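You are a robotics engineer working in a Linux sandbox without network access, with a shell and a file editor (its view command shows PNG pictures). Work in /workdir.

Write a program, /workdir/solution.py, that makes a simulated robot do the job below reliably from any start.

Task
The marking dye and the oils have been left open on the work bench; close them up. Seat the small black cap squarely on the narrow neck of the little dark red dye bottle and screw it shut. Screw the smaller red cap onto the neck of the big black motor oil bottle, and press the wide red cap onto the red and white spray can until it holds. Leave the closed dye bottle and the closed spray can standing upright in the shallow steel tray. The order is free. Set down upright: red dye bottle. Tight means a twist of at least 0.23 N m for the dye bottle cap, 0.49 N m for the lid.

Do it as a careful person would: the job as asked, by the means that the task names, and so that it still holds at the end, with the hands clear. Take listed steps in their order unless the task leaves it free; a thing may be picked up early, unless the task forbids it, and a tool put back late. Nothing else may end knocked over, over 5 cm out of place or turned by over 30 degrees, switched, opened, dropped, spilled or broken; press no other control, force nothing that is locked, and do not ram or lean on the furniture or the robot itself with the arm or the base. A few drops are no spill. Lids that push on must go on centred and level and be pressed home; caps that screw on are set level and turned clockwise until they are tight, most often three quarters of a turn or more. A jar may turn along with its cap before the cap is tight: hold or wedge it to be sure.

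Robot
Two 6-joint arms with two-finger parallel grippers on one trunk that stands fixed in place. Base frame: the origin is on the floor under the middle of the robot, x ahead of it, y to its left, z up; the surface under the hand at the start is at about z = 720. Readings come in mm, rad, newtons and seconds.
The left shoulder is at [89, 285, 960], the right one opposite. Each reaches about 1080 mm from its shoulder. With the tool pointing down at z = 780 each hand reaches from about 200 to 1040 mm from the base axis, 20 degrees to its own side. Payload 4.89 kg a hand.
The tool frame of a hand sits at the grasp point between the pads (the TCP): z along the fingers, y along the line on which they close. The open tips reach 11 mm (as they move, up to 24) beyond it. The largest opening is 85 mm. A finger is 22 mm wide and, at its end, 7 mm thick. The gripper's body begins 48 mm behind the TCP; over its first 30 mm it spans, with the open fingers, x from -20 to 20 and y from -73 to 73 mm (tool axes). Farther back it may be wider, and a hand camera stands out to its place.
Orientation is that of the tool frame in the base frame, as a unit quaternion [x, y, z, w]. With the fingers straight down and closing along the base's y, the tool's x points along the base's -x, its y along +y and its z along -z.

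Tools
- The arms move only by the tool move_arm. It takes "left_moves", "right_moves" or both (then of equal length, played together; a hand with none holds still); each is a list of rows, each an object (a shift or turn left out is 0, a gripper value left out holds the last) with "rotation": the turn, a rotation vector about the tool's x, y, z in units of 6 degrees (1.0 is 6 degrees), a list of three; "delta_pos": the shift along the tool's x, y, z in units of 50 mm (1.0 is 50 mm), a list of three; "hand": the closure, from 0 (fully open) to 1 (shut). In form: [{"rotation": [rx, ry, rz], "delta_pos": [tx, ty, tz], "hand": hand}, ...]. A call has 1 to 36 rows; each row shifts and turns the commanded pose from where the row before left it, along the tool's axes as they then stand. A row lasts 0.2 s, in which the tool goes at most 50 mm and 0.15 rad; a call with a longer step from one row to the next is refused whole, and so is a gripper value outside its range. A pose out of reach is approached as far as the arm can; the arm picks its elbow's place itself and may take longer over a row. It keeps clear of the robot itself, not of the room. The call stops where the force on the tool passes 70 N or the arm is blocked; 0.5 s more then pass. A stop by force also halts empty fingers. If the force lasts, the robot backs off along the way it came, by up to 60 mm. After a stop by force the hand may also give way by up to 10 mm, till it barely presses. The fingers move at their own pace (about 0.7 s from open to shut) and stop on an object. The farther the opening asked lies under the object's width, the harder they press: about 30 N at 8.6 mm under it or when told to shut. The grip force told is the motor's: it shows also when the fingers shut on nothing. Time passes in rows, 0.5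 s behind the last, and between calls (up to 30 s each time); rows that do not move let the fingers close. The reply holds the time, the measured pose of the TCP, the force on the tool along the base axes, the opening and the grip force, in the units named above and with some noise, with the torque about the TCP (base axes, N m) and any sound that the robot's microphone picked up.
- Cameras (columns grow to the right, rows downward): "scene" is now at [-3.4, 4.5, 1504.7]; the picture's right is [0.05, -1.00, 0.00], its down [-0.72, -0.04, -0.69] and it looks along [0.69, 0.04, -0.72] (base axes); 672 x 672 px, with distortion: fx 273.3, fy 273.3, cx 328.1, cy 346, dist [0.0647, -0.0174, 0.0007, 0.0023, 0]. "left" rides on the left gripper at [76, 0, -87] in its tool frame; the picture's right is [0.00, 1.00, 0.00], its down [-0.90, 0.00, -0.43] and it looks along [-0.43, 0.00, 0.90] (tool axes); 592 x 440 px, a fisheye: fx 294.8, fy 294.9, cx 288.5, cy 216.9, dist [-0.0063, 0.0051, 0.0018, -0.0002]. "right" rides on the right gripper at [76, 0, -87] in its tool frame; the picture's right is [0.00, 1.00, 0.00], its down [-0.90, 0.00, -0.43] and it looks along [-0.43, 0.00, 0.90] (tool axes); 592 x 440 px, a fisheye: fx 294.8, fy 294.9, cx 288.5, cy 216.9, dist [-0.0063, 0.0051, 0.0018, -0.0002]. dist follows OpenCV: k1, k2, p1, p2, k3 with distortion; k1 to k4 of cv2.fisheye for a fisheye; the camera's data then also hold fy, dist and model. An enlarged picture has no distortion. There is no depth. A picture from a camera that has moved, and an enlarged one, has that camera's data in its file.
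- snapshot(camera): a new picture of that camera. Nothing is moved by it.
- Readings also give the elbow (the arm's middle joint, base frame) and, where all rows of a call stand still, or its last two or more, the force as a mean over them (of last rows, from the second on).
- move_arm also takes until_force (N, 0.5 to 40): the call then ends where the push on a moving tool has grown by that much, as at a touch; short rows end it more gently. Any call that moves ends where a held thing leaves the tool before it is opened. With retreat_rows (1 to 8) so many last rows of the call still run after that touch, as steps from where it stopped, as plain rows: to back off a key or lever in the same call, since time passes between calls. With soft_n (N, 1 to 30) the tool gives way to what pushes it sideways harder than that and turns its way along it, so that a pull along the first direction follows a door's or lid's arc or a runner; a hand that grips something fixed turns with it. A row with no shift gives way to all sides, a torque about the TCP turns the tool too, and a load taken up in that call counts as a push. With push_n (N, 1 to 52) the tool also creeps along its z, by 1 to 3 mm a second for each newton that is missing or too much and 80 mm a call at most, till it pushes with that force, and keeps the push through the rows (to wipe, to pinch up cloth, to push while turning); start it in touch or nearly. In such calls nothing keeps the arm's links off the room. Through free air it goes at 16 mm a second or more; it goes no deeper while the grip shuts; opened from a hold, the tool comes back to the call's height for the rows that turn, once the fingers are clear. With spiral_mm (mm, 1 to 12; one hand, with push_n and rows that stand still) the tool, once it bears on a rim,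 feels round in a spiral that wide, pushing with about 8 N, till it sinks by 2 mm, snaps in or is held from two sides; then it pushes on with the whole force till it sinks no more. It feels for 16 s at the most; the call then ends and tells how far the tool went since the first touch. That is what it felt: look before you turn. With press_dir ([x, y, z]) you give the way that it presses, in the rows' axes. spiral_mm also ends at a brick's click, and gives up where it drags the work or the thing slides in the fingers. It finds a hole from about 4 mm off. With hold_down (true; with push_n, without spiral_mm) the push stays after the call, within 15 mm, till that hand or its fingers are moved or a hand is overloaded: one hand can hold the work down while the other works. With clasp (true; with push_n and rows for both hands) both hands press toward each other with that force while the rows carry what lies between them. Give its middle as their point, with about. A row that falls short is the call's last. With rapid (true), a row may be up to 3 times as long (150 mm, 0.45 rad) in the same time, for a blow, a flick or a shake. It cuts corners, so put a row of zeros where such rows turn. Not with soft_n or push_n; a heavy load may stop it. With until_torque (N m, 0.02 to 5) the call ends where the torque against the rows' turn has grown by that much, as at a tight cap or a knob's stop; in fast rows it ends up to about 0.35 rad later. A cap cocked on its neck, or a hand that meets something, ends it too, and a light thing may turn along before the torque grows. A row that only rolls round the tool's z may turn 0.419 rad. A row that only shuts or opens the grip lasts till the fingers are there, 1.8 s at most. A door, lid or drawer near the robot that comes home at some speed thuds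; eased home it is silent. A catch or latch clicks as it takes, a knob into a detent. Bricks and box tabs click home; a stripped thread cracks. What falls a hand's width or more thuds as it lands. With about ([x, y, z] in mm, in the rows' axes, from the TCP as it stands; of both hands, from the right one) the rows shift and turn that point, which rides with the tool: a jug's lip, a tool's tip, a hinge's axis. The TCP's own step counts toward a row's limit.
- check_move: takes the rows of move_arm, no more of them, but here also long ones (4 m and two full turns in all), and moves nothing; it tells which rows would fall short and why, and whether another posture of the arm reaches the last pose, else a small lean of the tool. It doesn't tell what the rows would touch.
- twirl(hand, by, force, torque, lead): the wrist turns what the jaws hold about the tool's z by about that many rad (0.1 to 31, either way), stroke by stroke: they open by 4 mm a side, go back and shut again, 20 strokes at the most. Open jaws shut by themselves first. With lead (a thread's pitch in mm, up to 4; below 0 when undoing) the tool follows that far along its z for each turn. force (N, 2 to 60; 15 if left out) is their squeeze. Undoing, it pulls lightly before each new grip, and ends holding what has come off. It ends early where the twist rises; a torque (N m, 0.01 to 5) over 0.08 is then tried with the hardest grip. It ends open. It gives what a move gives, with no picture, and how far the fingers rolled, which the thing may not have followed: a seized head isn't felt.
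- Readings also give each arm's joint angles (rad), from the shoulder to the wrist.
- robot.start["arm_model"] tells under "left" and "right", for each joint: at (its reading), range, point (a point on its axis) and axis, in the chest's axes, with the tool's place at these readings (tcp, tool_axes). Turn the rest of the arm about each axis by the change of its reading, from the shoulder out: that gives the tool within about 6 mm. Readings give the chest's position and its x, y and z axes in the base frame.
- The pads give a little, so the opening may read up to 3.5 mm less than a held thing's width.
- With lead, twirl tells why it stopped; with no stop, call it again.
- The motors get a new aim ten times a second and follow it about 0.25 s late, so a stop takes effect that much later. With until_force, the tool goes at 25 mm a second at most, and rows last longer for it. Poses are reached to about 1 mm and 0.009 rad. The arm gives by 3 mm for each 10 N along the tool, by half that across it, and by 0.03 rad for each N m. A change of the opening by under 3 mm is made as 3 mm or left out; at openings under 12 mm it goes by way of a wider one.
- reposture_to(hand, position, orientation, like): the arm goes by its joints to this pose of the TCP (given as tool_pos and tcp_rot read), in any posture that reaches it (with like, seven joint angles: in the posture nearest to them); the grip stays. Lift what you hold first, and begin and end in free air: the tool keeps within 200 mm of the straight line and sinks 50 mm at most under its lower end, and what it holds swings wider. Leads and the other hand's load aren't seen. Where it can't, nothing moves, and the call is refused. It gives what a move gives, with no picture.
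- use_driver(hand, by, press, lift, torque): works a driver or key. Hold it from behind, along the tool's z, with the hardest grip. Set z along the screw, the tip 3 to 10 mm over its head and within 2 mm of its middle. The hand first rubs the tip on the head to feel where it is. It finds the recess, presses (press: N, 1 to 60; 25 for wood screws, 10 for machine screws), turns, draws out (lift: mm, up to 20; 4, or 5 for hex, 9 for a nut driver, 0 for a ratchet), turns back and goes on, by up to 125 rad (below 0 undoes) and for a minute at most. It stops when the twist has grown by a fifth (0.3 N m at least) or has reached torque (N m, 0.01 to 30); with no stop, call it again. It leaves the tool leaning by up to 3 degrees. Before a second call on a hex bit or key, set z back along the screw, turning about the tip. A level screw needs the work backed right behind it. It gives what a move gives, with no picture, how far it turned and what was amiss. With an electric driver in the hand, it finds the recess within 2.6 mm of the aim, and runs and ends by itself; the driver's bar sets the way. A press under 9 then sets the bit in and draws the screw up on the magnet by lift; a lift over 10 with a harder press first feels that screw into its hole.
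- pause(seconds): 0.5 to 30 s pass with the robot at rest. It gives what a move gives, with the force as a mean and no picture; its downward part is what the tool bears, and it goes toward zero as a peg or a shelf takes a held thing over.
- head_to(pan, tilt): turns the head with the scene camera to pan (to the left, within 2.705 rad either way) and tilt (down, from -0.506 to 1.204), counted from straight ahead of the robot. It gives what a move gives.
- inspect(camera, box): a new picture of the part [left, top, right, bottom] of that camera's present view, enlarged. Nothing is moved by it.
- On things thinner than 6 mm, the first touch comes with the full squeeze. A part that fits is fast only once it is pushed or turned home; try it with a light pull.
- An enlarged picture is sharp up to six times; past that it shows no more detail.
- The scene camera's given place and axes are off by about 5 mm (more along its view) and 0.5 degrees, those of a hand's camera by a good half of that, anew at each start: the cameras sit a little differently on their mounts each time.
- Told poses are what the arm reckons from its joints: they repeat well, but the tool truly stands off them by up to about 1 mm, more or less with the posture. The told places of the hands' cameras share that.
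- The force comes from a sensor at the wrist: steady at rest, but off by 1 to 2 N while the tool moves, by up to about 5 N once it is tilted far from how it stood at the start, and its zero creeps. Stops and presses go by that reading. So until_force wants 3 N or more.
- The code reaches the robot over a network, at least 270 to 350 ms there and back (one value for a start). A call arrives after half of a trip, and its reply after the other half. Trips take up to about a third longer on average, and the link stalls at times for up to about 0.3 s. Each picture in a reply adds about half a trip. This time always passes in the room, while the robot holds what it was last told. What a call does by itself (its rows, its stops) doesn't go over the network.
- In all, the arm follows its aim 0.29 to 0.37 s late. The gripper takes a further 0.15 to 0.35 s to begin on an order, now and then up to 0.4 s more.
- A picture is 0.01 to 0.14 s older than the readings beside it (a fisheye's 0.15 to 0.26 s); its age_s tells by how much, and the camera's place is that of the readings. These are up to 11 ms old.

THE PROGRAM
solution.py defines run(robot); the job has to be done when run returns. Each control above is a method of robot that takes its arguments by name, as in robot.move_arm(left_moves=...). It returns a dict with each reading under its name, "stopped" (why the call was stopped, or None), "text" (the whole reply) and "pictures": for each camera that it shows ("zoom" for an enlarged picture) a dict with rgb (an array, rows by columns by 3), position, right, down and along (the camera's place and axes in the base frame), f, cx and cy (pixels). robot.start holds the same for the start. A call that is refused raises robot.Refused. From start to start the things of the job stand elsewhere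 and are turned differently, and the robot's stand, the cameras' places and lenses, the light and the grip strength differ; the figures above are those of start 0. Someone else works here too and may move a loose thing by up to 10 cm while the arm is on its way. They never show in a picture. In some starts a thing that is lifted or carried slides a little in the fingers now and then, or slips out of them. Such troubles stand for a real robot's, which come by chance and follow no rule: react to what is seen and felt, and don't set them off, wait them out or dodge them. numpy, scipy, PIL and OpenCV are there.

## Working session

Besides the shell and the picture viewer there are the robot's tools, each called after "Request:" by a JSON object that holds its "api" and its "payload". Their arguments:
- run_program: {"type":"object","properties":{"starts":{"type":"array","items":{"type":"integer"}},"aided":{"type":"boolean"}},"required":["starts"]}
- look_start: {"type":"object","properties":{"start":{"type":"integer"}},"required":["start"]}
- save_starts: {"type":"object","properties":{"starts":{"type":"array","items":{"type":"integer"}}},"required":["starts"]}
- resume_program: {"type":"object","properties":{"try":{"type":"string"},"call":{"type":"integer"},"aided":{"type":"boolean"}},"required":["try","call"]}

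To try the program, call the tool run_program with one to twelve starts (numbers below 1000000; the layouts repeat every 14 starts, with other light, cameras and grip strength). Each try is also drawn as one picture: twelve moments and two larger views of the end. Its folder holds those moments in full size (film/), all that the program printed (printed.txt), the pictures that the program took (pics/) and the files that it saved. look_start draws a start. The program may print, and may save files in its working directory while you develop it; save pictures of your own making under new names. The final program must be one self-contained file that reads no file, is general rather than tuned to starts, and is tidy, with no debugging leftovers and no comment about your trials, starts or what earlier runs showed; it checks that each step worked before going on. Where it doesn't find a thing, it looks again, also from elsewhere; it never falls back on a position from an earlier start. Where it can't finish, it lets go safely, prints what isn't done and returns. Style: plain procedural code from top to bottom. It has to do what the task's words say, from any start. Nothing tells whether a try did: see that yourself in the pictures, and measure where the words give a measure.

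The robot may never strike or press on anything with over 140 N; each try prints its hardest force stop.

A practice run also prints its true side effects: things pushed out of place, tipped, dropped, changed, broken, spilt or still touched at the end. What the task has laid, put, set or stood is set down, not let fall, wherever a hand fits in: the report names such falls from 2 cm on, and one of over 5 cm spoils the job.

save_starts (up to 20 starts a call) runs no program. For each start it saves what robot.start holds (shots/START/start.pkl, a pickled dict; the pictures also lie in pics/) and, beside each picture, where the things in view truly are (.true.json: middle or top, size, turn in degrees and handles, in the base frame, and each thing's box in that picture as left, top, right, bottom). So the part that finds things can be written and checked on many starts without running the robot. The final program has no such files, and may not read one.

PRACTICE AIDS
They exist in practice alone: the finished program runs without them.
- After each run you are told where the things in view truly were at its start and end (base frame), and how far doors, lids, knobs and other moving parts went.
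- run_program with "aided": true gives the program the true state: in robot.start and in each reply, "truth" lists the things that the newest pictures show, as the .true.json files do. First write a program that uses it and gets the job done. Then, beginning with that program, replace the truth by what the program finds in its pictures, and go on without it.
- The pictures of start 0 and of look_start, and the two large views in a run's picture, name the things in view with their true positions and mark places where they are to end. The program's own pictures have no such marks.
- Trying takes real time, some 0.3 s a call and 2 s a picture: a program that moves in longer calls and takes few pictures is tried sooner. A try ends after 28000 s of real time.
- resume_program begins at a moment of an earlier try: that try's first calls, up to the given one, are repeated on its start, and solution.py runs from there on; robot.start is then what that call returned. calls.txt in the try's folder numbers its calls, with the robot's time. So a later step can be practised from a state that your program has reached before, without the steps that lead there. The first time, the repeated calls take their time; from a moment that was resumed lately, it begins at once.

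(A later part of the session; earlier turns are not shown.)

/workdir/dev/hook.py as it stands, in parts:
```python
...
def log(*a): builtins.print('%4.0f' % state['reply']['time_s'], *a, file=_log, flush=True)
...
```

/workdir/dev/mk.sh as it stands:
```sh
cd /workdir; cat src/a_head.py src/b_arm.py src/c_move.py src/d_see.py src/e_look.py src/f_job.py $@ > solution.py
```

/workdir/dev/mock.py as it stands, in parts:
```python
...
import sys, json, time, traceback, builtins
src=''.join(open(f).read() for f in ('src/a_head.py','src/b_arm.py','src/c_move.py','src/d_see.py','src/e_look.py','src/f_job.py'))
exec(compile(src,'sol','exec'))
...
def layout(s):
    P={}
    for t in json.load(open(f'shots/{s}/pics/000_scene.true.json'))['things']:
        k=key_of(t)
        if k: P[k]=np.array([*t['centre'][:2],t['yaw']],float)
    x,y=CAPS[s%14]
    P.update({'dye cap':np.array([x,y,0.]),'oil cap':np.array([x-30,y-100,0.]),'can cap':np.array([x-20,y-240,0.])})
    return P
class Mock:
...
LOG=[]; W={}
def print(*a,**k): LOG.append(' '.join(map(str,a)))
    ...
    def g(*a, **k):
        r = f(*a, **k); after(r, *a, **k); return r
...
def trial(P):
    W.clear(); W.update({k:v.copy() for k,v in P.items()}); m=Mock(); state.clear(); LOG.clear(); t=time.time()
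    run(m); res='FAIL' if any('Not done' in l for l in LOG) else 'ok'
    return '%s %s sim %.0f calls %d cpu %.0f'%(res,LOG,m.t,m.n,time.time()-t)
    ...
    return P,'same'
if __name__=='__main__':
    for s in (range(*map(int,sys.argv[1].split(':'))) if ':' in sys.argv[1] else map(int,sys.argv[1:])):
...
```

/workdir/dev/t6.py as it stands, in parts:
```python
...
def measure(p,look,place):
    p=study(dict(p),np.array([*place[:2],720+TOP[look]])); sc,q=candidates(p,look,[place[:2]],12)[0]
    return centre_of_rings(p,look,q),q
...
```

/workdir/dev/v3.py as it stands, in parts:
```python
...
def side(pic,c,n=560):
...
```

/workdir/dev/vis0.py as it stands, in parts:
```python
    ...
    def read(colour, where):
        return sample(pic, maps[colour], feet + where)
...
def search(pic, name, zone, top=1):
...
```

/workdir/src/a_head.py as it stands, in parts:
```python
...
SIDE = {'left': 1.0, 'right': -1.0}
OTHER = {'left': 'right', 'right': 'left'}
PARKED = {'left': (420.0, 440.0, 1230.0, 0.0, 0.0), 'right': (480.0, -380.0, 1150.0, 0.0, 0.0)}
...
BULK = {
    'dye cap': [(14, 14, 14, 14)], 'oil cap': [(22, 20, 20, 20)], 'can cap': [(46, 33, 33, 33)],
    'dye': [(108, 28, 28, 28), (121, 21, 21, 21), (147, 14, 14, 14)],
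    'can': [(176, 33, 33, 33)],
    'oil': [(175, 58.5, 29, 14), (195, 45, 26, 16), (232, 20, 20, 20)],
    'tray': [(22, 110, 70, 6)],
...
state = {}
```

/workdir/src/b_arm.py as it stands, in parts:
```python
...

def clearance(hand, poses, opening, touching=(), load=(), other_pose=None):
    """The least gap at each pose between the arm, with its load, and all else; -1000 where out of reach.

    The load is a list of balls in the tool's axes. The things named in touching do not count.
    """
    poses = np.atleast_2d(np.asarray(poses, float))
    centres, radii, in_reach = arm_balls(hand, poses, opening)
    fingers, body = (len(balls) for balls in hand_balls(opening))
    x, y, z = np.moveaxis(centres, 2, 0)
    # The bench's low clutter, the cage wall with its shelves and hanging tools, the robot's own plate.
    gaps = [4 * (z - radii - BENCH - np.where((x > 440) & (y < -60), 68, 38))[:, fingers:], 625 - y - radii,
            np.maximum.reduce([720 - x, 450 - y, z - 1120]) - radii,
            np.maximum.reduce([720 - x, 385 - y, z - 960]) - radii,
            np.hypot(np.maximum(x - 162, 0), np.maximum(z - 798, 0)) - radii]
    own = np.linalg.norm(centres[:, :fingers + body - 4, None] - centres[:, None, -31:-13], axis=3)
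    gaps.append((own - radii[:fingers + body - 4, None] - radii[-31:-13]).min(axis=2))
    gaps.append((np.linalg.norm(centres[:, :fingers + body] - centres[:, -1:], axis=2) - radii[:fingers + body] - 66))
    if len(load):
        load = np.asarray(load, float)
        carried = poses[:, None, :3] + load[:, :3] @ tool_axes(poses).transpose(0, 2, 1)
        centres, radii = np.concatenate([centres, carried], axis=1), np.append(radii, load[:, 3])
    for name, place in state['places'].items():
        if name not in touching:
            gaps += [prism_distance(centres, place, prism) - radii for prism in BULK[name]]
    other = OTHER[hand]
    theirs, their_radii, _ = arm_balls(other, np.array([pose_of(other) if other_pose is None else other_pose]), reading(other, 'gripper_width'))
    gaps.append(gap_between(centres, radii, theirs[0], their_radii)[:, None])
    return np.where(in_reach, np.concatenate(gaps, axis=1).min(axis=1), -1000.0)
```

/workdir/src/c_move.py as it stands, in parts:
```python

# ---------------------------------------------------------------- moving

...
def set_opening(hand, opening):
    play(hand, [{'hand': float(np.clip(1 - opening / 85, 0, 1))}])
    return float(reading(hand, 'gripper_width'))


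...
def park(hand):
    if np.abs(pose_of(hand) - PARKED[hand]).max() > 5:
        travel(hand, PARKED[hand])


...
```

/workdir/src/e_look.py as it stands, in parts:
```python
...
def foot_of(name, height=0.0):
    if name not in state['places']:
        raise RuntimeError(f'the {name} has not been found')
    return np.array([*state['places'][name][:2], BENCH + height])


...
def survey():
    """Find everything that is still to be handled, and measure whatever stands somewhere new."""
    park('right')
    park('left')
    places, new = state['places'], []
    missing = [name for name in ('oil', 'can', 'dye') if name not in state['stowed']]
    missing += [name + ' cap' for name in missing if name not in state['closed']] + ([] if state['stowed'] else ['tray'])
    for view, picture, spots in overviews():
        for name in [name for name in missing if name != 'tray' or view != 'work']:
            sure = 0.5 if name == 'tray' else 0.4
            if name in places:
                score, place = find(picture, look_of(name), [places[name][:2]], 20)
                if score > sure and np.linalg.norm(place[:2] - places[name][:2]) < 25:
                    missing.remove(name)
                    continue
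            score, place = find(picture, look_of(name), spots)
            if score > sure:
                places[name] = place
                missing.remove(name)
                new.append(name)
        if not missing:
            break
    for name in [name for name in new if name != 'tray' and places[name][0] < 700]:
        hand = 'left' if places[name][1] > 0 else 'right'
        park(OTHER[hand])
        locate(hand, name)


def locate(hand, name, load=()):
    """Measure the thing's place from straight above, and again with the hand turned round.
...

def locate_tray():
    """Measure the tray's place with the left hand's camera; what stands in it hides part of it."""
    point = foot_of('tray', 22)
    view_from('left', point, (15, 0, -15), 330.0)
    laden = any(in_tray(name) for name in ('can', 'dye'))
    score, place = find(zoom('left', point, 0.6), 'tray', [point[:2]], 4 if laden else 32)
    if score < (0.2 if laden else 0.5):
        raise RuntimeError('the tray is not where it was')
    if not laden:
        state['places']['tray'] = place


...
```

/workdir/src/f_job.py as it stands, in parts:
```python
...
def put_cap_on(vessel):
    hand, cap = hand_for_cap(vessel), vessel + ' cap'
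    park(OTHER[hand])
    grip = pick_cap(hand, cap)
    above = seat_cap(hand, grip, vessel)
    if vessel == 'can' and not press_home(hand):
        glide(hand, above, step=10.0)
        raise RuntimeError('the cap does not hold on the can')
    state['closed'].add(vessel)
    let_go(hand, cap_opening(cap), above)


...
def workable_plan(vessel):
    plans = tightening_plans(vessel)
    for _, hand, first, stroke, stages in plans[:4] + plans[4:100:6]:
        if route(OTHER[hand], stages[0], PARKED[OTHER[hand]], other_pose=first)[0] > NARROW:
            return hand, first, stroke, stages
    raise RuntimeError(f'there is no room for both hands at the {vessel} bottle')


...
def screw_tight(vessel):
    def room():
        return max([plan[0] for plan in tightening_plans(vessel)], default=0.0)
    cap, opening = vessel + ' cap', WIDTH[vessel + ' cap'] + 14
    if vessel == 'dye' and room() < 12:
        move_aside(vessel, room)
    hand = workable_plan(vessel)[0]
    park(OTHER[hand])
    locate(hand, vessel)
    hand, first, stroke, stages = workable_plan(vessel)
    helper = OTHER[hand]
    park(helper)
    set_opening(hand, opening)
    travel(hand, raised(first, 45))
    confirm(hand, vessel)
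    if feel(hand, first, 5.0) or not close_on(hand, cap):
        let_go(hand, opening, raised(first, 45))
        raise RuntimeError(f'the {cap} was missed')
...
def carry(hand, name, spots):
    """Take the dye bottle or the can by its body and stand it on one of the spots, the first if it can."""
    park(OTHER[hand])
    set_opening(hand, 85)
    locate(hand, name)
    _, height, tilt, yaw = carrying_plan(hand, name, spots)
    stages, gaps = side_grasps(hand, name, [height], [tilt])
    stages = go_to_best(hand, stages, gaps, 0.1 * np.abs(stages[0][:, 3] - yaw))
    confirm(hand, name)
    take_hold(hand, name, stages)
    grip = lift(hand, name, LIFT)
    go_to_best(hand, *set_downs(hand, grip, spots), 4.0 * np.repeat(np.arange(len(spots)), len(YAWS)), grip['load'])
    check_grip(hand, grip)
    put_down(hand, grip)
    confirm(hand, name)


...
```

```bash
cd /workdir; cat > dev/why.py <<'EOF'
exec(open('dev/mock.py').read().split("if __name__")[0])
code=src[src.index('def clearance('):src.index('# ---------------------------------------------------------------- moving')]
code=code.replace('def clearance(','def terms(').replace("    return np.where(in_reach, np.concatenate(gaps, axis=1).min(axis=1), -1000.0)","""    names=['floor','wall','shelf','tools','plate','own','shoulder']+[n for n in state['places'] if n not in touching for _ in BULK[n]]+['other']
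    return names, np.array([g.min(axis=1) for g in gaps]).T, np.array([g.argmin(axis=1) for g in gaps]).T, in_reach""")
exec(code)
def why(hand,poses,opening,touching=(),load=(),other=None,top=6):
    poses=np.atleast_2d(poses); n,g,k,ok=terms(hand,poses,opening,touching,load,PARKED[OTHER[hand]] if other is None else other)
    m=np.where(ok,g.min(axis=1),-1000)
    for i in np.argsort(-m)[:top]:
        o=np.argsort(g[i])[:3]; builtins.print('  ',poses[i].round(0),ok[i],[(n[j],round(g[i,j]),int(k[i,j])) for j in o])
def setup(s,drop=()):
    m=Mock(); state.clear(); state.update(robot=m,reply=m.start,places={k:v for k,v in layout(s).items() if k not in drop},closed=set(),stowed=set(),bare=[],held=None); W.clear(); W.update({k:v.copy() for k,v in state['places'].items()}); return m
CAP3=('dye cap','oil cap','can cap')
def attempt(step,*a):
    try: step(*a); return True
    except RuntimeError as e:
        LOG.append('%s %s'%(e,[f.name for f in traceback.extract_tb(e.__traceback__)][1:])); return False
EOF
cat > /tmp/w.py <<'EOF'
exec(open('dev/why.py').read())
for s in (5,10):
    builtins.print(layout(s)); builtins.print(trial(layout(s))[:400])
EOF
python /tmp/w.py
```

```text
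{'dye': array([352., 244.,  35.]), 'tray': array([847., 251., -81.]), 'oil': array([428.,  49.,  75.]), 'can': array([ 422., -363.,  -84.]), 'dye cap': array([328., 150.,   0.]), 'oil cap': array([298.,  50.,   0.]), 'can cap': array([308., -90.,   0.])}
FAIL ['r0', 'l0', 'l0', "the left hand has no room ['stand_in_tray', 'carry', 'locate', 'go_to_best']", "the left hand has no room ['stand_in_tray', 'carry', 'locate', 'go_to_best']", "the left hand has no room ['stand_in_tray', 'carry', 'locate', 'go_to_best']", "the left hand has no room ['stand_in_tray', 'carry', 'locate', 'go_to_best']", 'dye l/100', 'l-45', 'oil r/280', 'Not done: stand the s
{'dye': array([ 293.,  159., -167.]), 'tray': array([ 830.,  156., -179.]), 'oil': array([349., -44.,  87.]), 'can': array([ 415., -371.,   88.]), 'dye cap': array([314.,  50.,   0.]), 'oil cap': array([284., -50.,   0.]), 'can cap': array([ 294., -190.,    0.])}
FAIL ['r0', 'r-14', 'l-22', "the left hand has no room ['stand_in_tray', 'carry', 'locate', 'go_to_best']", "the left hand has no room ['stand_in_tray', 'carry', 'locate', 'go_to_best']", "the left hand has no room ['stand_in_tray', 'carry', 'locate', 'go_to_best']", "the left hand has no room ['stand_in_tray', 'carry', 'locate', 'go_to_best']", 'dye l/100', 'l-45', 'oil l/280', 'Not done: stand t
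```

```bash
cd /workdir; python - <<'EOF'
import re
p='src/e_look.py'; s=open(p).read()
s=s.replace("""        hand = 'left' if places[name][1] > 0 else 'right'
        park(OTHER[hand])
        locate(hand, name)
""","""        measure('left' if places[name][1] > 0 else 'right', name)
""")
s=s.replace('''def locate_tray():''','''def measure(hand, name):
    """Clear the way and locate the thing with that hand, or with the other if it stands far over on its side."""
    looker = hand if SIDE[hand] * foot_of(name)[1] > -200 else OTHER[hand]
    park(OTHER[looker])
    locate(looker, name)
    park(OTHER[hand])


def locate_tray():''')
open(p,'w').write(s)
p='src/f_job.py'; s=open(p).read()
s=s.replace("""    park(OTHER[hand])
    set_opening(hand, 85)
    locate(hand, name)
    _, height""","""    set_opening(hand, 85)
    measure(hand, name)
    _, height""")
s=s.replace("""    hand = workable_plan(vessel)[0]
    park(OTHER[hand])
    locate(hand, vessel)
""","""    measure(workable_plan(vessel)[0], vessel)
""")
open(p,'w').write(s)
EOF
export OMP_NUM_THREADS=1 OPENBLAS_NUM_THREADS=1; (timeout 550 python dev/mock.py 5 10 $(seq 14 2 69) > /tmp/m0.txt 2>&1 & timeout 550 python dev/mock.py 15:70:2 > /tmp/m1.txt 2>&1; wait); cat /tmp/m0.txt /tmp/m1.txt | grep -v "^[0-9]* [^']* ok \[[^:]*\] sim" | cut -c1-400; cat /tmp/m0.txt /tmp/m1.txt | wc -l; sh dev/mk.sh dev/hook.py
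```

```text
58
```

Request:
{"api": "run_program", "payload": {"starts": [35,36], "aided": true}}

```text
start 35: the program ran to its end; ended at 713 s after 425 calls; force stops 0; side effects: none; picture: runs/022_start35/film.png
truly, at the start (base frame, mm): marking dye bottle middle [264.0, 204.0, 789.0], turned -90.0 degrees; steel parts tray middle [878.0, 250.0, 731.0], turned 92.0 degrees; motor oil bottle middle [455.0, -84.0, 831.0], turned 128.0 degrees; penetrating oil can middle [383.0, -218.0, 801.0], turned 12.0 degrees; steel tee bracket middle [615.0, -280.0, 757.0], turned -86.0 degrees; bench scale tare button middle [562.0, 185.0, 739.0], slid to -0.0 (shut 0.0, open 2.0); bench scale middle [648.0, 240.0, 729.0], turned -90.0 degrees; steel base plate middle [745.0, -285.0, 736.0], turned -93.0 degrees; worn dressing stone middle [865.0, 575.0, 1059.0], turned -65.0 degrees; steel pipe foot middle [740.0, -150.0, 759.0], turned -90.0 degrees; earth magnet middle [748.0, -426.0, 755.0], turned -115.0 degrees; wire brush middle [673.0, 65.0, 740.0], turned 0.0 degrees
truly, at the end (base frame, mm): marking dye bottle middle [881.0, 194.0, 793.0], turned -91.0 degrees; steel parts tray middle [878.0, 250.0, 731.0], turned 92.0 degrees; motor oil bottle middle [457.0, -83.0, 831.0], turned 128.0 degrees; penetrating oil can middle [879.0, 310.0, 805.0], turned 113.0 degrees; lid middle [457.0, -83.0, 936.0], turned -175.0 degrees; steel tee bracket middle [615.0, -280.0, 757.0], turned -86.0 degrees
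truly, parts that move: bench scale tare button slides from 0 (shut) to 2 (open) mm: -0 at the start, -0 to -0 on the way, -0 at the end

start 36: the program ran to its end; ended at 723 s after 413 calls; force stops 0; side effects: none; picture: runs/022_start36/film.png
truly, at the start (base frame, mm): marking dye bottle middle [312.0, 133.0, 789.0], turned 2.0 degrees; steel parts tray middle [831.0, 167.0, 731.0], turned -99.0 degrees; motor oil bottle middle [388.0, -51.0, 831.0], turned 26.0 degrees; penetrating oil can middle [310.0, -222.0, 801.0], turned 74.0 degrees; steel tee bracket middle [565.0, -280.0, 757.0], turned -86.0 degrees; steel pipe foot middle [690.0, -150.0, 759.0], turned -90.0 degrees; bench scale tare button middle [440.0, 185.0, 739.0], slid to -0.0 (shut 0.0, open 2.0); bench scale middle [526.0, 240.0, 729.0], turned -90.0 degrees; steel base plate middle [695.0, -285.0, 736.0], turned -93.0 degrees; wire brush middle [551.0, 65.0, 740.0], turned 0.0 degrees; earth magnet middle [698.0, -426.0, 755.0], turned -115.0 degrees; pliers middle [568.0, -23.0, 728.0], turned 5.0 degrees; steel lug middle [810.0, -180.0, 735.0], turned -75.0 degrees
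truly, at the end (base frame, mm): marking dye bottle middle [842.0, 223.0, 793.0], turned -57.0 degrees; steel parts tray middle [831.0, 167.0, 731.0], turned -99.0 degrees; motor oil bottle middle [388.0, -52.0, 831.0], turned 26.0 degrees; penetrating oil can middle [824.0, 109.0, 805.0], turned -177.0 degrees; lid middle [388.0, -52.0, 936.0], turned -172.0 degrees; steel tee bracket middle [565.0, -280.0, 757.0], turned -86.0 degrees
truly, parts that move: bench scale tare button slides from 0 (shut) to 2 (open) mm: -0 at the start, -0 to -0 on the way, -0 at the end
```

```bash
cd /workdir; cut -c1-230 runs/022_start35/log.txt; echo; cut -c1-230 runs/022_start36/log.txt | grep -v "grip \|feel "
```

```text
  39 locate r oil [454.6 -84.8 127. ] err [-0.4 -0.8] z1046 oil* 0.70, can* 0.66, dye* 0.89, oil cap* 0.84, can cap* 0.81, dye cap* 0.87, tray* 0.75, oil 0.82, oil 0.82, oil 0.84, oil 0.84
  51 locate r can [ 382.4 -218.4    0. ] err [-0.6 -0.4] z985 can 0.72, can 0.74
  71 locate l dye [264.4 204.3   0. ] err [0.4 0.3] z962 dye 0.86, dye 0.86
  83 locate l oil cap [338.1  50.2   0. ] err [0.1 0.2] z845 oil cap 0.83, oil cap 0.83
 102 locate r can cap [347.6 -90.6   0. ] err [-0.4 -0.6] z939 can cap 0.87, can cap 0.86
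 121 locate l dye cap [368.3 150.1   0. ] err [0.3 0.1] z837 dye cap 0.84, dye cap 0.85
 121 survey 
 144 locate r can cap [347.6 -90.5   0. ] err [-0.4 -0.5] z939 can cap 0.86, can cap 0.86
 151 confirm can cap 0.82
 157 feel False r [347.1 -92.9 765.1  60.  -14.1] F[-0.1  0.6  0.5] w85.2 g0 short 0.9
 160 grip can cap True r [347.1 -92.9 765.6  59.9 -14.1] F[0.1 0.6 2.1] w62.9 g8
 163 grip can cap True r [346.7 -92.9 834.5  60.  -14.1] F[ 0.4  0.2 -0.1] w62.9 g7
 178 locate r can [ 382.8 -218.2    0. ] err [-0.2 -0.2] z985 can 0.72, can 0.70
 182 grip can cap True r [ 383.2 -216.1  962.8 -100.2  -14.2] F[-0.1 -0.3 -0.4] w62.9 g7
 188 feel True r [ 383.5 -215.9  896.2  -99.7  -14.3] F[ 0.5 -0.4  1. ] w65.1 g15 short 16.6
 194 heard snap
 200 feel True r [ 383.1 -216.4  891.9  -99.7  -14.3] F[-0.5  0.2  0.4] w64.8 g32 short 7.1
 200 pressed True r [ 383.1 -216.4  891.9  -99.7  -14.3] F[-0.5  0.2  0.4] w64.8 g32
 204 == put_cap_on can True 
 208 survey oil 0.70, closed can 0.72, dye 0.90, oil cap 0.84, dye cap 0.87, tray 0.75
 226 locate r oil cap [337.8  49.6   0. ] err [-0.2 -0.4] z845 oil cap 0.82, oil cap 0.82
 230 confirm oil cap 0.81
 235 feel False r [337.6  50.  745.1 190.1   0.1] F[ 0.7 -0.2  0.2] w60.1 g0 short 0.7
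 238 grip oil cap True r [337.6  50.  745.3 189.9   0.1] F[0.4 0.  0.4] w38.8 g33
 242 grip oil cap True r [337.7  49.8 815.5 189.9   0.1] F[ 0.5  0.2 -0.5] w38.8 g34
 254 locate r oil [454.3 -84.7 129. ] err [-0.7 -0.7] z1045 oil 0.85, oil 0.84
 259 grip oil cap True r [ 454.9  -83.9 1003.3   10.     0.2] F[ 0.8  0.1 -0.2] w38.8 g34
 266 feel True r [455.3 -84.6 952.8  10.   -0.2] F[1.  0.3 0. ] w38.8 g33 short 6.6
 269 == put_cap_on oil True 
 272 survey closed oil 0.59, closed can 0.72, dye 0.90, dye cap 0.88, tray 0.75
 289 locate l dye cap [368.2 150.2   0. ] err [0.2 0.2] z837 dye cap 0.84, dye cap 0.84
 294 confirm dye cap 0.83
 298 feel False l [ 367.9  150.   744.8 -150.    -0.1] F[0.8 0.7 1.1] w48.4 g0 short 0.4
 302 grip dye cap True l [ 367.9  150.   744.9 -150.    -0.1] F[0.7 0.6 1.5] w27.6 g34
 305 grip dye cap True l [ 368.3  150.6  814.6 -150.    -0.1] F[ 0.2  0.7 -0.3] w27.6 g33
 319 locate l dye [264.2 204.2   0. ] err [0.2 0.2] z963 dye 0.82, dye 0.85
 324 grip dye cap True l [263.8 204.4 918.6  30.1  -0.3] F[0.7 0.5 0.6] w27.6 g33
 328 feel True l [264.3 204.2 876.8  30.2   0.3] F[0.3 0.3 0.6] w27.6 g34 short 6.4
 331 == put_cap_on dye True 
 335 survey closed oil 0.59, closed can 0.71, closed dye 0.76, tray 0.74
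 343 tray [880. 251.  91.] err [2. 1.] tray 0.81
 361 locate r can [ 381.8 -219.4    0. ] err [-0.2 -0.4] z984 closed can 0.90, closed can 0.89
 375 confirm closed can 0.74
 380 feel False l [ 378.2 -215.   831.6  -50.2  -60. ] F[-0.6  1.9 -2.7] w85.2 g0 short 0.4
 383 grip can True l [ 378.4 -215.2  832.   -50.1  -60.1] F[-0.5  1.5 -2.6] w65.1 g34
 387 grip can True l [ 378.1 -216.3  951.6  -50.2  -60.3] F[ 0.   1.4 -6.8] w65.1 g34
 400 grip can True l [875.  305.9 954.2  50.1 -59.9] F[-1.4  0.  -2.8] w65.1 g34
 407 feel True l [875.7 305.8 836.1  50.2 -60.1] F[-1.3 -0.1 -2.8] w65.1 g33 short 12.1
 411 confirm closed can 0.50
 418 tray [880. 251.  91.] err [2. 1.] tray 0.55
 418 == stand_in_tray can True 
 424 survey closed oil 0.59, closed dye 0.76
 438 locate l dye [263.6 204.2   0. ] err [0.6 0.2] z962 closed dye 0.85, closed dye 0.83
 449 confirm closed dye 0.60
 453 feel False l [263.4 204.  875.9  39.9  -0. ] F[ 0.6 -0.2  0.9] w41.9 g0 short 0.9
 456 grip dye cap True l [263.4 204.  876.   39.9  -0. ] F[ 0.6 -0.4  0.9] w27.3 g34
 472 feel False r [270.  202.8 809.4 -10.1  79.7] F[1.1 0.3 0.2] w84.9 g0 short 0.5
 475 grip dye True r [269.9 202.7 809.7  -9.9  80.1] F[ 0.2 -2.1  4.1] w54.9 g34
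 480 roll 100 False
 489 grip dye cap True l [263.4 204.6 876.4  40.1   0.3] F[ 0.1  1.8 -0.1] w27.3 g33
 495 roll 100 False
 504 grip dye cap True l [263.1 204.2 876.   39.6   0. ] F[-0.3  1.7  0.3] w27.3 g34
 507 roll 49 True
 518 twist 0.39 dye slack 0.02 stroke 100.0 l [263.  205.4 875.1 -24.4  -0.1] F[0.7 0.3 0.3] w27.3 g33
 533 == screw_tight dye True 
 537 survey closed oil 0.58, closed dye 0.79
 544 tray [880. 251.  91.] err [2. 1.] tray 0.55
 559 locate l dye [263.2 205.    0. ] err [-0.8  0. ] z963 closed dye 0.86, closed dye 0.82
 571 confirm closed dye 0.59
 576 feel False l [262.4 201.1 799.   69.9 -45. ] F[ 0.2 -0.9  0.4] w85.2 g0 short 1.2
 579 grip dye True l [262.2 201.  799.1  70.1 -45. ] F[-0.6 -0.6  0.5] w54.9 g34
 583 grip dye True l [262.4 200.4 918.7  69.9 -45.2] F[-0.2 -0.5 -2.2] w54.9 g33
 591 grip dye True l [879.2 190.7 922.8  70.1 -45.2] F[-0.4 -0.6 -1.5] w54.9 g34
 598 feel True l [879.5 190.6 802.4  70.1 -45.2] F[-0.3 -0.8 -1.6] w54.9 g34 short 11.3
 602 confirm closed dye 0.58
 610 tray [880. 251.  91.] err [2. 1.] tray 0.52
 610 == stand_in_tray dye True 
 615 survey closed oil 0.58
 629 locate l oil [455.8 -84.  129. ] err [-0.2 -0. ] z1046 closed oil 0.85, closed oil 0.83
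 641 confirm closed oil 0.62
 645 feel False l [455.8 -84.4 952.4  80.2  -0.1] F[1.1 0.1 0.7] w54.2 g0 short 0.8
 648 grip oil cap True l [455.8 -84.4 952.6  80.2  -0. ] F[ 1.5 -0.2  1.1] w39.7 g34
 659 feel False r [ 478.5 -111.5  810.2  -51.    64.9] F[0.4 1.7 0.3] w85.2 g0 short 0.5
 662 grip oil True r [ 478.3 -111.9  810.4  -50.7   65. ] F[-0.2 -1.7  0.7] w56.4 g34
 674 roll 246 True
 691 twist 0.80 oil slack 0.05 stroke 280.0 l [ 456.9  -83.7  949.5 -188.    -0.3] F[1.2 0.7 0.6] w39.7 g34
 703 == screw_tight oil True 
 713 END {'dye': ([881.0, 194.0, 793.0], 0), 'tray': ([878.0, 250.0, 731.0], 0), 'oil': ([457.0, -83.0, 831.0], 0), 'can': ([879.0, 310.0, 805.0], 0), 'can cap': ([879.0, 310.0, 877.0], 0), 'oil cap': ([457.0, -83.0, 936.0], 0), '

  30 locate r oil [387.6 -51.6  26. ] err [-0.4 -0.6] z1046 oil* 0.64, can* 0.65, dye* 0.89, oil cap* 0.83, can cap* 0.82, dye cap* 0.89, tray* 0.72, oil 0.85, oil 0.87
  43 locate r can [ 310.4 -222.2    0. ] err [ 0.4 -0.2] z984 can 0.77, can 0.71
  60 locate l dye [312.3 132.2   0. ] err [ 0.3 -0.8] z962 dye 0.92, dye 0.92
  72 locate l oil cap [216.2  49.3   0. ] err [ 0.2 -0.7] z845 oil cap 0.82, oil cap 0.83
  94 locate r can cap [226.6 -90.2   0. ] err [ 0.6 -0.2] z869 can cap 0.88, can cap 0.88
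 116 locate l dye cap [246.6 149.5   0. ] err [ 0.6 -0.5] z838 dye cap 0.85, dye cap 0.85
 116 survey 
 142 locate r can cap [226.5 -90.3   0. ] err [ 0.5 -0.3] z869 can cap 0.89, can cap 0.88
 146 confirm can cap 0.71
 172 locate r can [ 310.1 -222.1    0. ] err [ 0.1 -0.1] z985 can 0.77, can 0.68
 190 heard snap
 197 pressed True r [ 310.  -222.4  891.7  -20.1    0.1] F[-0.4  0.1 -0.8] w66.0 g43
 200 == put_cap_on can True 
 204 survey oil 0.64, closed can 0.81, dye 0.90, oil cap 0.83, dye cap 0.89, tray 0.72
 222 locate r oil cap [216.6  49.8   0. ] err [ 0.6 -0.2] z846 oil cap 0.82, oil cap 0.81
 227 confirm oil cap 0.66
 252 locate r oil [388.1 -51.8  25. ] err [ 0.1 -0.8] z1045 oil 0.86, oil 0.85
 266 == put_cap_on oil True 
 270 survey closed oil 0.55, closed can 0.81, dye 0.89, dye cap 0.89, tray 0.72
 290 locate l dye cap [246.4 149.3   0. ] err [ 0.4 -0.7] z837 dye cap 0.85, dye cap 0.86
 294 confirm dye cap 0.84
 319 locate l dye [312.2 132.4   0. ] err [ 0.2 -0.6] z963 dye 0.91, dye 0.92
 333 == put_cap_on dye True 
 337 survey closed oil 0.55, closed can 0.80, closed dye 0.72, tray 0.73
 345 tray [831. 167.  81.] err [0. 0.] tray 0.79
 364 locate r can [ 309.6 -222.6    0. ] err [ 0.6 -0.6] z984 closed can 0.90, closed can 0.88
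 381 confirm closed can 0.72
 415 confirm closed can 0.58
 424 tray [831. 167.  81.] err [0. 0.] tray 0.44
 424 == stand_in_tray can True 
 429 survey closed oil 0.55, closed dye 0.73
 444 locate l dye [312.6 131.6   0. ] err [ 0.6 -0.4] z962 closed dye 0.92, closed dye 0.92
 455 confirm closed dye 0.60
 486 roll 100 False
 500 roll 100 False
 514 roll 47 True
 525 twist 0.36 dye slack 0.00 stroke 100.0 l [313.  131.8 876.2 -21.9  -0.3] F[-0.8  0.  -0.7] w27.3 g44
 541 == screw_tight dye True 
 545 survey closed oil 0.56, closed dye 0.75
 553 tray [831. 167.  81.] err [0. 0.] tray 0.38
 568 locate l dye [312.3 131.1   0. ] err [ 0.3 -0.9] z962 closed dye 0.92, closed dye 0.92
 580 confirm closed dye 0.50
 611 confirm closed dye 0.61
 619 tray [831. 167.  81.] err [0. 0.] tray 0.39
 619 == stand_in_tray dye True 
 624 survey closed oil 0.56
 638 locate r oil [388.6 -52.5  25. ] err [ 0.6 -0.5] z1046 closed oil 0.85, closed oil 0.86
 644 confirm closed oil 0.59
 684 roll 247 True
 700 twist 0.75 oil slack 0.00 stroke 280.0 r [ 388.4  -52.2  949.8 -114.9   -0.2] F[-0.5 -0.4 -0.2] w39.5 g44
 715 == screw_tight oil True 
 722 END {'dye': ([842.0, 223.0, 793.0], 0), 'tray': ([831.0, 167.0, 731.0], 0), 'oil': ([388.0, -52.0, 831.0], 0), 'can': ([824.0, 109.0, 805.0], 0), 'can cap': ([824.0, 109.0, 877.0], 0), 'oil cap': ([388.0, -52.0, 936.0], 0), '
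```

View /workdir/runs/022_start35/film.png

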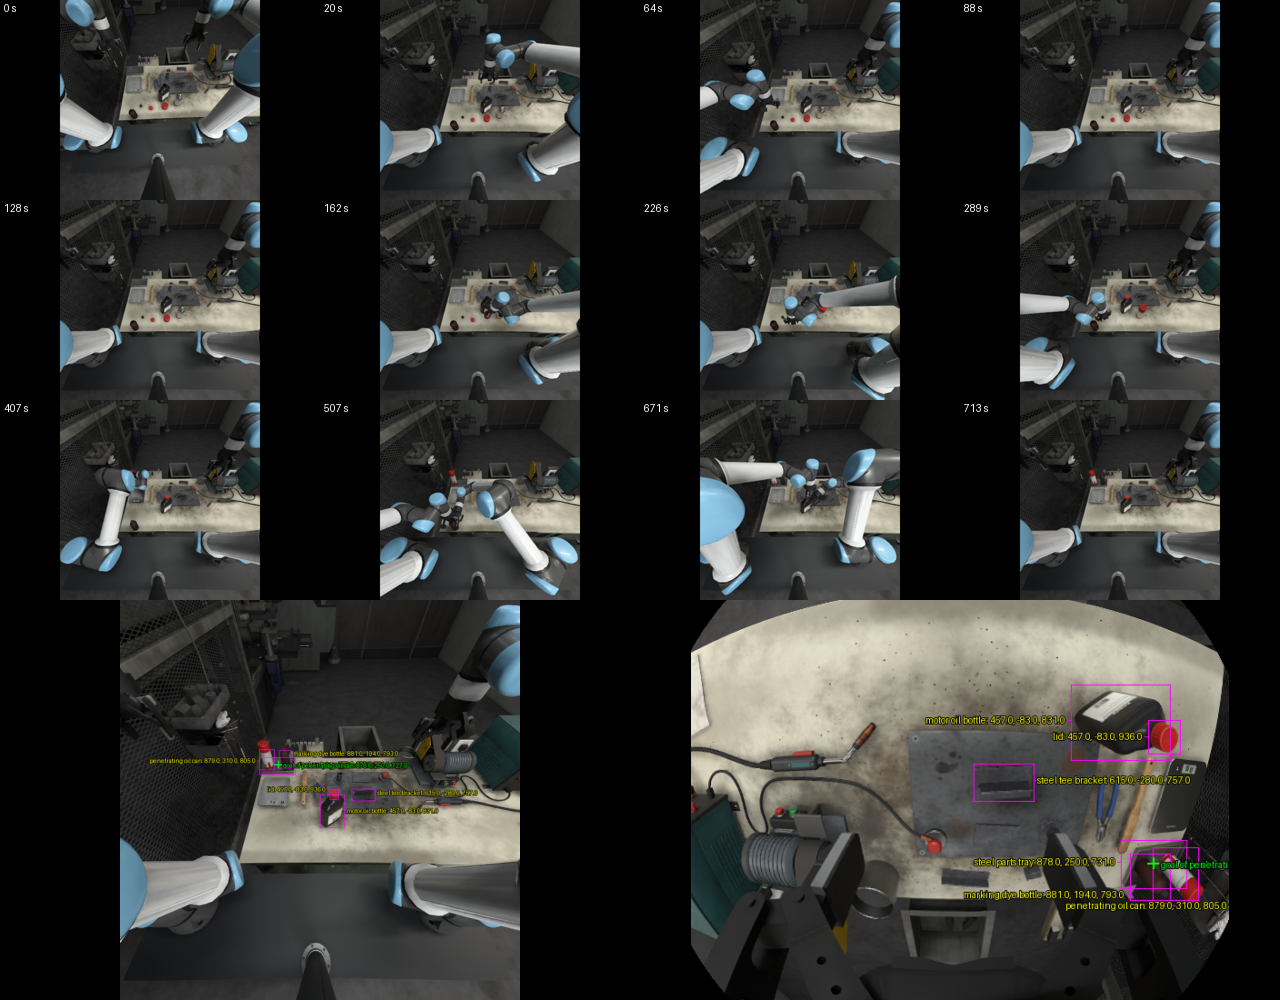

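```bash
cd /workdir; cat > dev/sum.py <<'EOF'
import sys,re,glob,numpy as np
for d in sys.argv[1:]:
    L=open(d+'/log.txt').read().splitlines(); lo={}; errs=[]; tw=[]; odd=[]
    for l in L:
        w=l.split()
        if len(w)<2: continue
        if w[1] in('locate','survey','confirm','tray'):
            for n,s in re.findall(r'([a-z][a-z ]*\*?) (\d\.\d\d)',l[5+len(w[1]):]):
                k=w[1][0]; lo[k]=min(lo.get(k,(9,'')),(float(s),n.strip()))
        if w[1]=='locate':
            m=re.search(r'err \[\s*(\S+)\s+(\S+?)\s*\]',l)
            if m: errs.append(np.hypot(float(m[1]),float(m[2])))
        if w[1]=='twist': tw.append(w[2])
        if w[1] in('PRINT','MOVED','STOP','LEFT') or (w[1]=='==' and 'False' in l) or (w[1]=='heard' and 'snap' not in l) or (w[1]=='grip' and 'False' in l) or (w[1]=='survey' and '*' in l): odd.append(l[:210])
    seats=sum(1 for l in L if ' feel ' in l)
    print(d[5:],'t',L[-1].split()[0],'err%.1f'%max(errs,default=0),'tw',tw,'feels',seats,'low',{k:'%s %.2f'%v[::-1] for k,v in lo.items()})
    for l in odd: print('    ',l)
EOF
python dev/sum.py runs/022_*
```

```text
022_start35 t 713 err1.0 tw ['0.39', '0.80'] feels 15 low {'l': 'can* 0.66', 'c': 'closed can 0.50', 's': 'closed oil 0.58', 't': 'tray 0.52'}
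022_start36 t 722 err0.9 tw ['0.36', '0.75'] feels 15 low {'l': 'oil* 0.64', 'c': 'closed dye 0.50', 's': 'closed oil 0.55', 't': 'tray 0.38'}
```

Request:
{"api": "run_program", "payload": {"starts": [17,31,32,37,38,39], "aided": true}}

```text
start 17: the program ran to its end; ended at 720 s after 420 calls; force stops 0; side effects: none; picture: runs/023_start17/film.png
truly, at the start (base frame, mm): marking dye bottle middle [293.0, 103.0, 789.0], turned 18.0 degrees; steel parts tray middle [797.0, 202.0, 731.0], turned 112.0 degrees; motor oil bottle middle [362.0, -115.0, 831.0], turned -65.0 degrees; penetrating oil can middle [259.0, -250.0, 801.0], turned -62.0 degrees; bench scale middle [505.0, 190.0, 729.0], turned -90.0 degrees; wire brush middle [530.0, 15.0, 740.0], turned 0.0 degrees; bench scale tare button middle [419.0, 135.0, 739.0], slid to -0.0 (shut 0.0, open 2.0); earth magnet middle [698.0, -476.0, 755.0], turned -115.0 degrees; steel base plate middle [695.0, -335.0, 736.0], turned -93.0 degrees; steel tee bracket middle [565.0, -330.0, 757.0], turned -86.0 degrees; drive wheel middle [700.0, -715.0, 850.0], turned to 0.0 degrees (shut 0.0, open 360.0); angle iron offcut middle [825.0, -400.0, 735.0], turned -96.0 degrees; pliers middle [547.0, -73.0, 728.0], turned 5.0 degrees; steel pipe foot middle [690.0, -200.0, 759.0], turned -90.0 degrees
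truly, at the end (base frame, mm): marking dye bottle middle [778.0, 250.0, 793.0], turned -12.0 degrees; steel parts tray middle [797.0, 202.0, 731.0], turned 112.0 degrees; motor oil bottle middle [363.0, -114.0, 831.0], turned -66.0 degrees; penetrating oil can middle [821.0, 137.0, 805.0], turned 86.0 degrees; lid middle [363.0, -114.0, 936.0], turned 175.0 degrees; steel tee bracket middle [565.0, -330.0, 757.0], turned -86.0 degrees; worn dressing stone middle [815.0, 525.0, 1059.0], turned -65.0 degrees
truly, parts that move: bench scale tare button slides from 0 (shut) to 2 (open) mm: -0 at the start, -0 to -0 on the way, -0 at the end; drive wheel turns from 0 (shut) to 360 (open) degrees: 0 at the start, 0 to 0 on the way, 0 at the end

start 31: the program ran to its end; ended at 673 s after 411 calls; force stops 0; side effects: none; picture: runs/023_start31/film.png
truly, at the start (base frame, mm): marking dye bottle middle [293.0, 103.0, 789.0], turned 18.0 degrees; steel parts tray middle [797.0, 202.0, 731.0], turned 112.0 degrees; motor oil bottle middle [362.0, -115.0, 831.0], turned -65.0 degrees; penetrating oil can middle [259.0, -250.0, 801.0], turned -62.0 degrees; steel tee bracket middle [565.0, -330.0, 757.0], turned -86.0 degrees; bench scale middle [505.0, 190.0, 729.0], turned -90.0 degrees; bench scale tare button middle [419.0, 135.0, 739.0], slid to -0.0 (shut 0.0, open 2.0); wire brush middle [530.0, 15.0, 740.0], turned 0.0 degrees
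truly, at the end (base frame, mm): marking dye bottle middle [225.0, 99.0, 789.0], turned -162.0 degrees; steel parts tray middle [797.0, 202.0, 731.0], turned 112.0 degrees; motor oil bottle middle [360.0, -115.0, 831.0], turned -65.0 degrees; penetrating oil can middle [822.0, 146.0, 805.0], turned 89.0 degrees; lid middle [360.0, -115.0, 936.0], turned 177.0 degrees; steel tee bracket middle [565.0, -330.0, 757.0], turned -86.0 degrees; worn dressing stone middle [815.0, 525.0, 1059.0], turned -65.0 degrees
truly, parts that move: bench scale tare button slides from 0 (shut) to 2 (open) mm: -0 at the start, -0 to -0 on the way, -0 at the end
put_cap_on: the cap would not go on the dye
survey: the dye cap is not where it was
put_cap_on: the dye cap is not where it was
put_cap_on: the dye cap is not where it was
put_cap_on: the dye cap is not where it was
Not done: set the cap on the dye bottle
Not done: screw the dye bottle shut
Not done: stand the dye bottle in the tray

start 32: the program ran to its end; ended at 1171 s after 655 calls; force stops 0; side effects: none; picture: runs/023_start32/film.png
truly, at the start (base frame, mm): marking dye bottle middle [380.0, 252.0, 789.0], turned 131.0 degrees; steel parts tray middle [863.0, 234.0, 731.0], turned 1.0 degrees; motor oil bottle middle [377.0, -145.0, 831.0], turned 96.0 degrees; penetrating oil can middle [410.0, -267.0, 801.0], turned 86.0 degrees; worn dressing stone middle [865.0, 525.0, 1059.0], turned -65.0 degrees; bench scale middle [574.0, 190.0, 729.0], turned -90.0 degrees; long tee wrench middle [853.0, 454.0, 790.0], turned -104.0 degrees; worn dressing stone middle [880.0, 600.0, 1055.0], turned -100.0 degrees; bench scale tare button middle [488.0, 135.0, 739.0], slid to -0.0 (shut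 0.0, open 2.0); middle tee wrench middle [930.0, 444.0, 805.0], turned -52.0 degrees; worn dressing stone middle [965.0, 555.0, 1057.0], turned -55.0 degrees; wire brush middle [599.0, 15.0, 740.0], turned 0.0 degrees; grease tin lid middle [865.0, 612.0, 926.0], turned -90.0 degrees; steel tee bracket middle [615.0, -330.0, 757.0], turned -86.0 degrees
truly, at the end (base frame, mm): marking dye bottle middle [806.0, 235.0, 793.0], turned 132.0 degrees; steel parts tray middle [863.0, 234.0, 731.0], turned 1.0 degrees; motor oil bottle middle [378.0, -145.0, 831.0], turned 96.0 degrees; penetrating oil can middle [922.0, 237.0, 805.0], turned 37.0 degrees; lid middle [378.0, -145.0, 936.0], turned 6.0 degrees; steel tee bracket middle [615.0, -330.0, 757.0], turned -86.0 degrees
truly, parts that move: bench scale tare button slides from 0 (shut) to 2 (open) mm: -0 at the start, -0 to -0 on the way, -0 at the end
put_cap_on: the cap would not go on the can
put_cap_on: the cap would not go on the oil
put_cap_on: the cap would not go on the dye

start 37: the program ran to its end; ended at 877 s after 528 calls; force stops 0; side effects: none; picture: runs/023_start37/film.png
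truly, at the start (base frame, mm): marking dye bottle middle [388.0, 215.0, 789.0], turned -12.0 degrees; steel parts tray middle [844.0, 160.0, 731.0], turned -94.0 degrees; motor oil bottle middle [412.0, -117.0, 831.0], turned 82.0 degrees; penetrating oil can middle [228.0, -239.0, 801.0], turned -36.0 degrees; worn dressing stone middle [815.0, 525.0, 1059.0], turned -65.0 degrees; bench scale middle [589.0, 190.0, 729.0], turned -90.0 degrees; steel tee bracket middle [565.0, -330.0, 757.0], turned -86.0 degrees; steel pipe foot middle [690.0, -200.0, 759.0], turned -90.0 degrees; bench scale tare button middle [503.0, 135.0, 739.0], slid to -0.0 (shut 0.0, open 2.0); long tee wrench middle [803.0, 454.0, 790.0], turned -104.0 degrees; worn dressing stone middle [830.0, 600.0, 1055.0], turned -100.0 degrees; steel base plate middle [695.0, -335.0, 736.0], turned -93.0 degrees; middle tee wrench middle [880.0, 444.0, 805.0], turned -52.0 degrees; wire brush middle [614.0, 15.0, 740.0], turned 0.0 degrees; worn dressing stone middle [915.0, 555.0, 1057.0], turned -55.0 degrees; pliers middle [631.0, -73.0, 728.0], turned 5.0 degrees
truly, at the end (base frame, mm): marking dye bottle middle [852.0, 213.0, 793.0], turned -43.0 degrees; steel parts tray middle [844.0, 160.0, 731.0], turned -94.0 degrees; motor oil bottle middle [411.0, -117.0, 831.0], turned 81.0 degrees; penetrating oil can middle [842.0, 97.0, 805.0], turned 14.0 degrees; lid middle [411.0, -117.0, 936.0], turned -173.0 degrees; steel tee bracket middle [565.0, -330.0, 757.0], turned -86.0 degrees; worn dressing stone middle [815.0, 525.0, 1059.0], turned -65.0 degrees
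truly, parts that move: bench scale tare button slides from 0 (shut) to 2 (open) mm: -0 at the start, -0 to -0 on the way, -0 at the end
put_cap_on: the cap would not go on the dye

start 38: the program ran to its end; ended at 714 s after 405 calls; force stops 0; side effects: none; picture: runs/023_start38/film.png
truly, at the start (base frame, mm): marking dye bottle middle [293.0, 159.0, 789.0], turned -167.0 degrees; steel parts tray middle [830.0, 156.0, 731.0], turned -179.0 degrees; motor oil bottle middle [349.0, -44.0, 831.0], turned 87.0 degrees; penetrating oil can middle [415.0, -371.0, 801.0], turned 88.0 degrees; steel tee bracket middle [565.0, -380.0, 757.0], turned -86.0 degrees; steel base plate middle [695.0, -385.0, 736.0], turned -93.0 degrees; steel pipe foot middle [690.0, -250.0, 759.0], turned -90.0 degrees; earth magnet middle [698.0, -526.0, 755.0], turned -115.0 degrees; bench scale tare button middle [508.0, 85.0, 739.0], slid to -0.0 (shut 0.0, open 2.0)
truly, at the end (base frame, mm): marking dye bottle middle [772.0, 151.0, 793.0], turned -168.0 degrees; steel parts tray middle [830.0, 156.0, 731.0], turned -179.0 degrees; motor oil bottle middle [350.0, -45.0, 831.0], turned 87.0 degrees; penetrating oil can middle [889.0, 156.0, 805.0], turned -173.0 degrees; steel tee bracket middle [565.0, -380.0, 757.0], turned -86.0 degrees; lid middle [350.0, -45.0, 936.0], turned -177.0 degrees; worn dressing stone middle [815.0, 475.0, 1059.0], turned -65.0 degrees
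truly, parts that move: bench scale tare button slides from 0 (shut) to 2 (open) mm: -0 at the start, -0 to -0 on the way, -0 at the end; drive wheel turns from 0 (shut) to 360 (open) degrees: 0 at the start, 0 to 0 on the way, 0 at the end

start 39: the program ran to its end; ended at 801 s after 465 calls; force stops 0; side effects: none; picture: runs/023_start39/film.png
truly, at the start (base frame, mm): marking dye bottle middle [464.0, 227.0, 789.0], turned -85.0 degrees; steel parts tray middle [968.0, 115.0, 731.0], turned 165.0 degrees; motor oil bottle middle [449.0, -20.0, 831.0], turned -80.0 degrees; penetrating oil can middle [388.0, -198.0, 801.0], turned -114.0 degrees; bench scale tare button middle [571.0, 185.0, 739.0], slid to -0.0 (shut 0.0, open 2.0); lid middle [357.0, -90.0, 743.0], turned -90.0 degrees; steel tee bracket middle [715.0, -280.0, 757.0], turned -86.0 degrees; bench scale middle [657.0, 240.0, 729.0], turned -90.0 degrees; dye bottle cap middle [377.0, 150.0, 727.0], turned -90.0 degrees; pliers middle [699.0, -23.0, 728.0], turned 5.0 degrees; lid middle [347.0, 50.0, 731.0], turned -90.0 degrees
truly, at the end (base frame, mm): marking dye bottle middle [909.0, 126.0, 793.0], turned -91.0 degrees; steel parts tray middle [968.0, 115.0, 731.0], turned 165.0 degrees; motor oil bottle middle [449.0, -19.0, 831.0], turned -80.0 degrees; penetrating oil can middle [1023.0, 97.0, 805.0], turned -73.0 degrees; lid middle [449.0, -19.0, 936.0], turned -167.0 degrees
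truly, parts that move: bench scale tare button slides from 0 (shut) to 2 (open) mm: -0 at the start, -0 to -0 on the way, -0 at the end
stand_in_tray: the tray is not where it was
```

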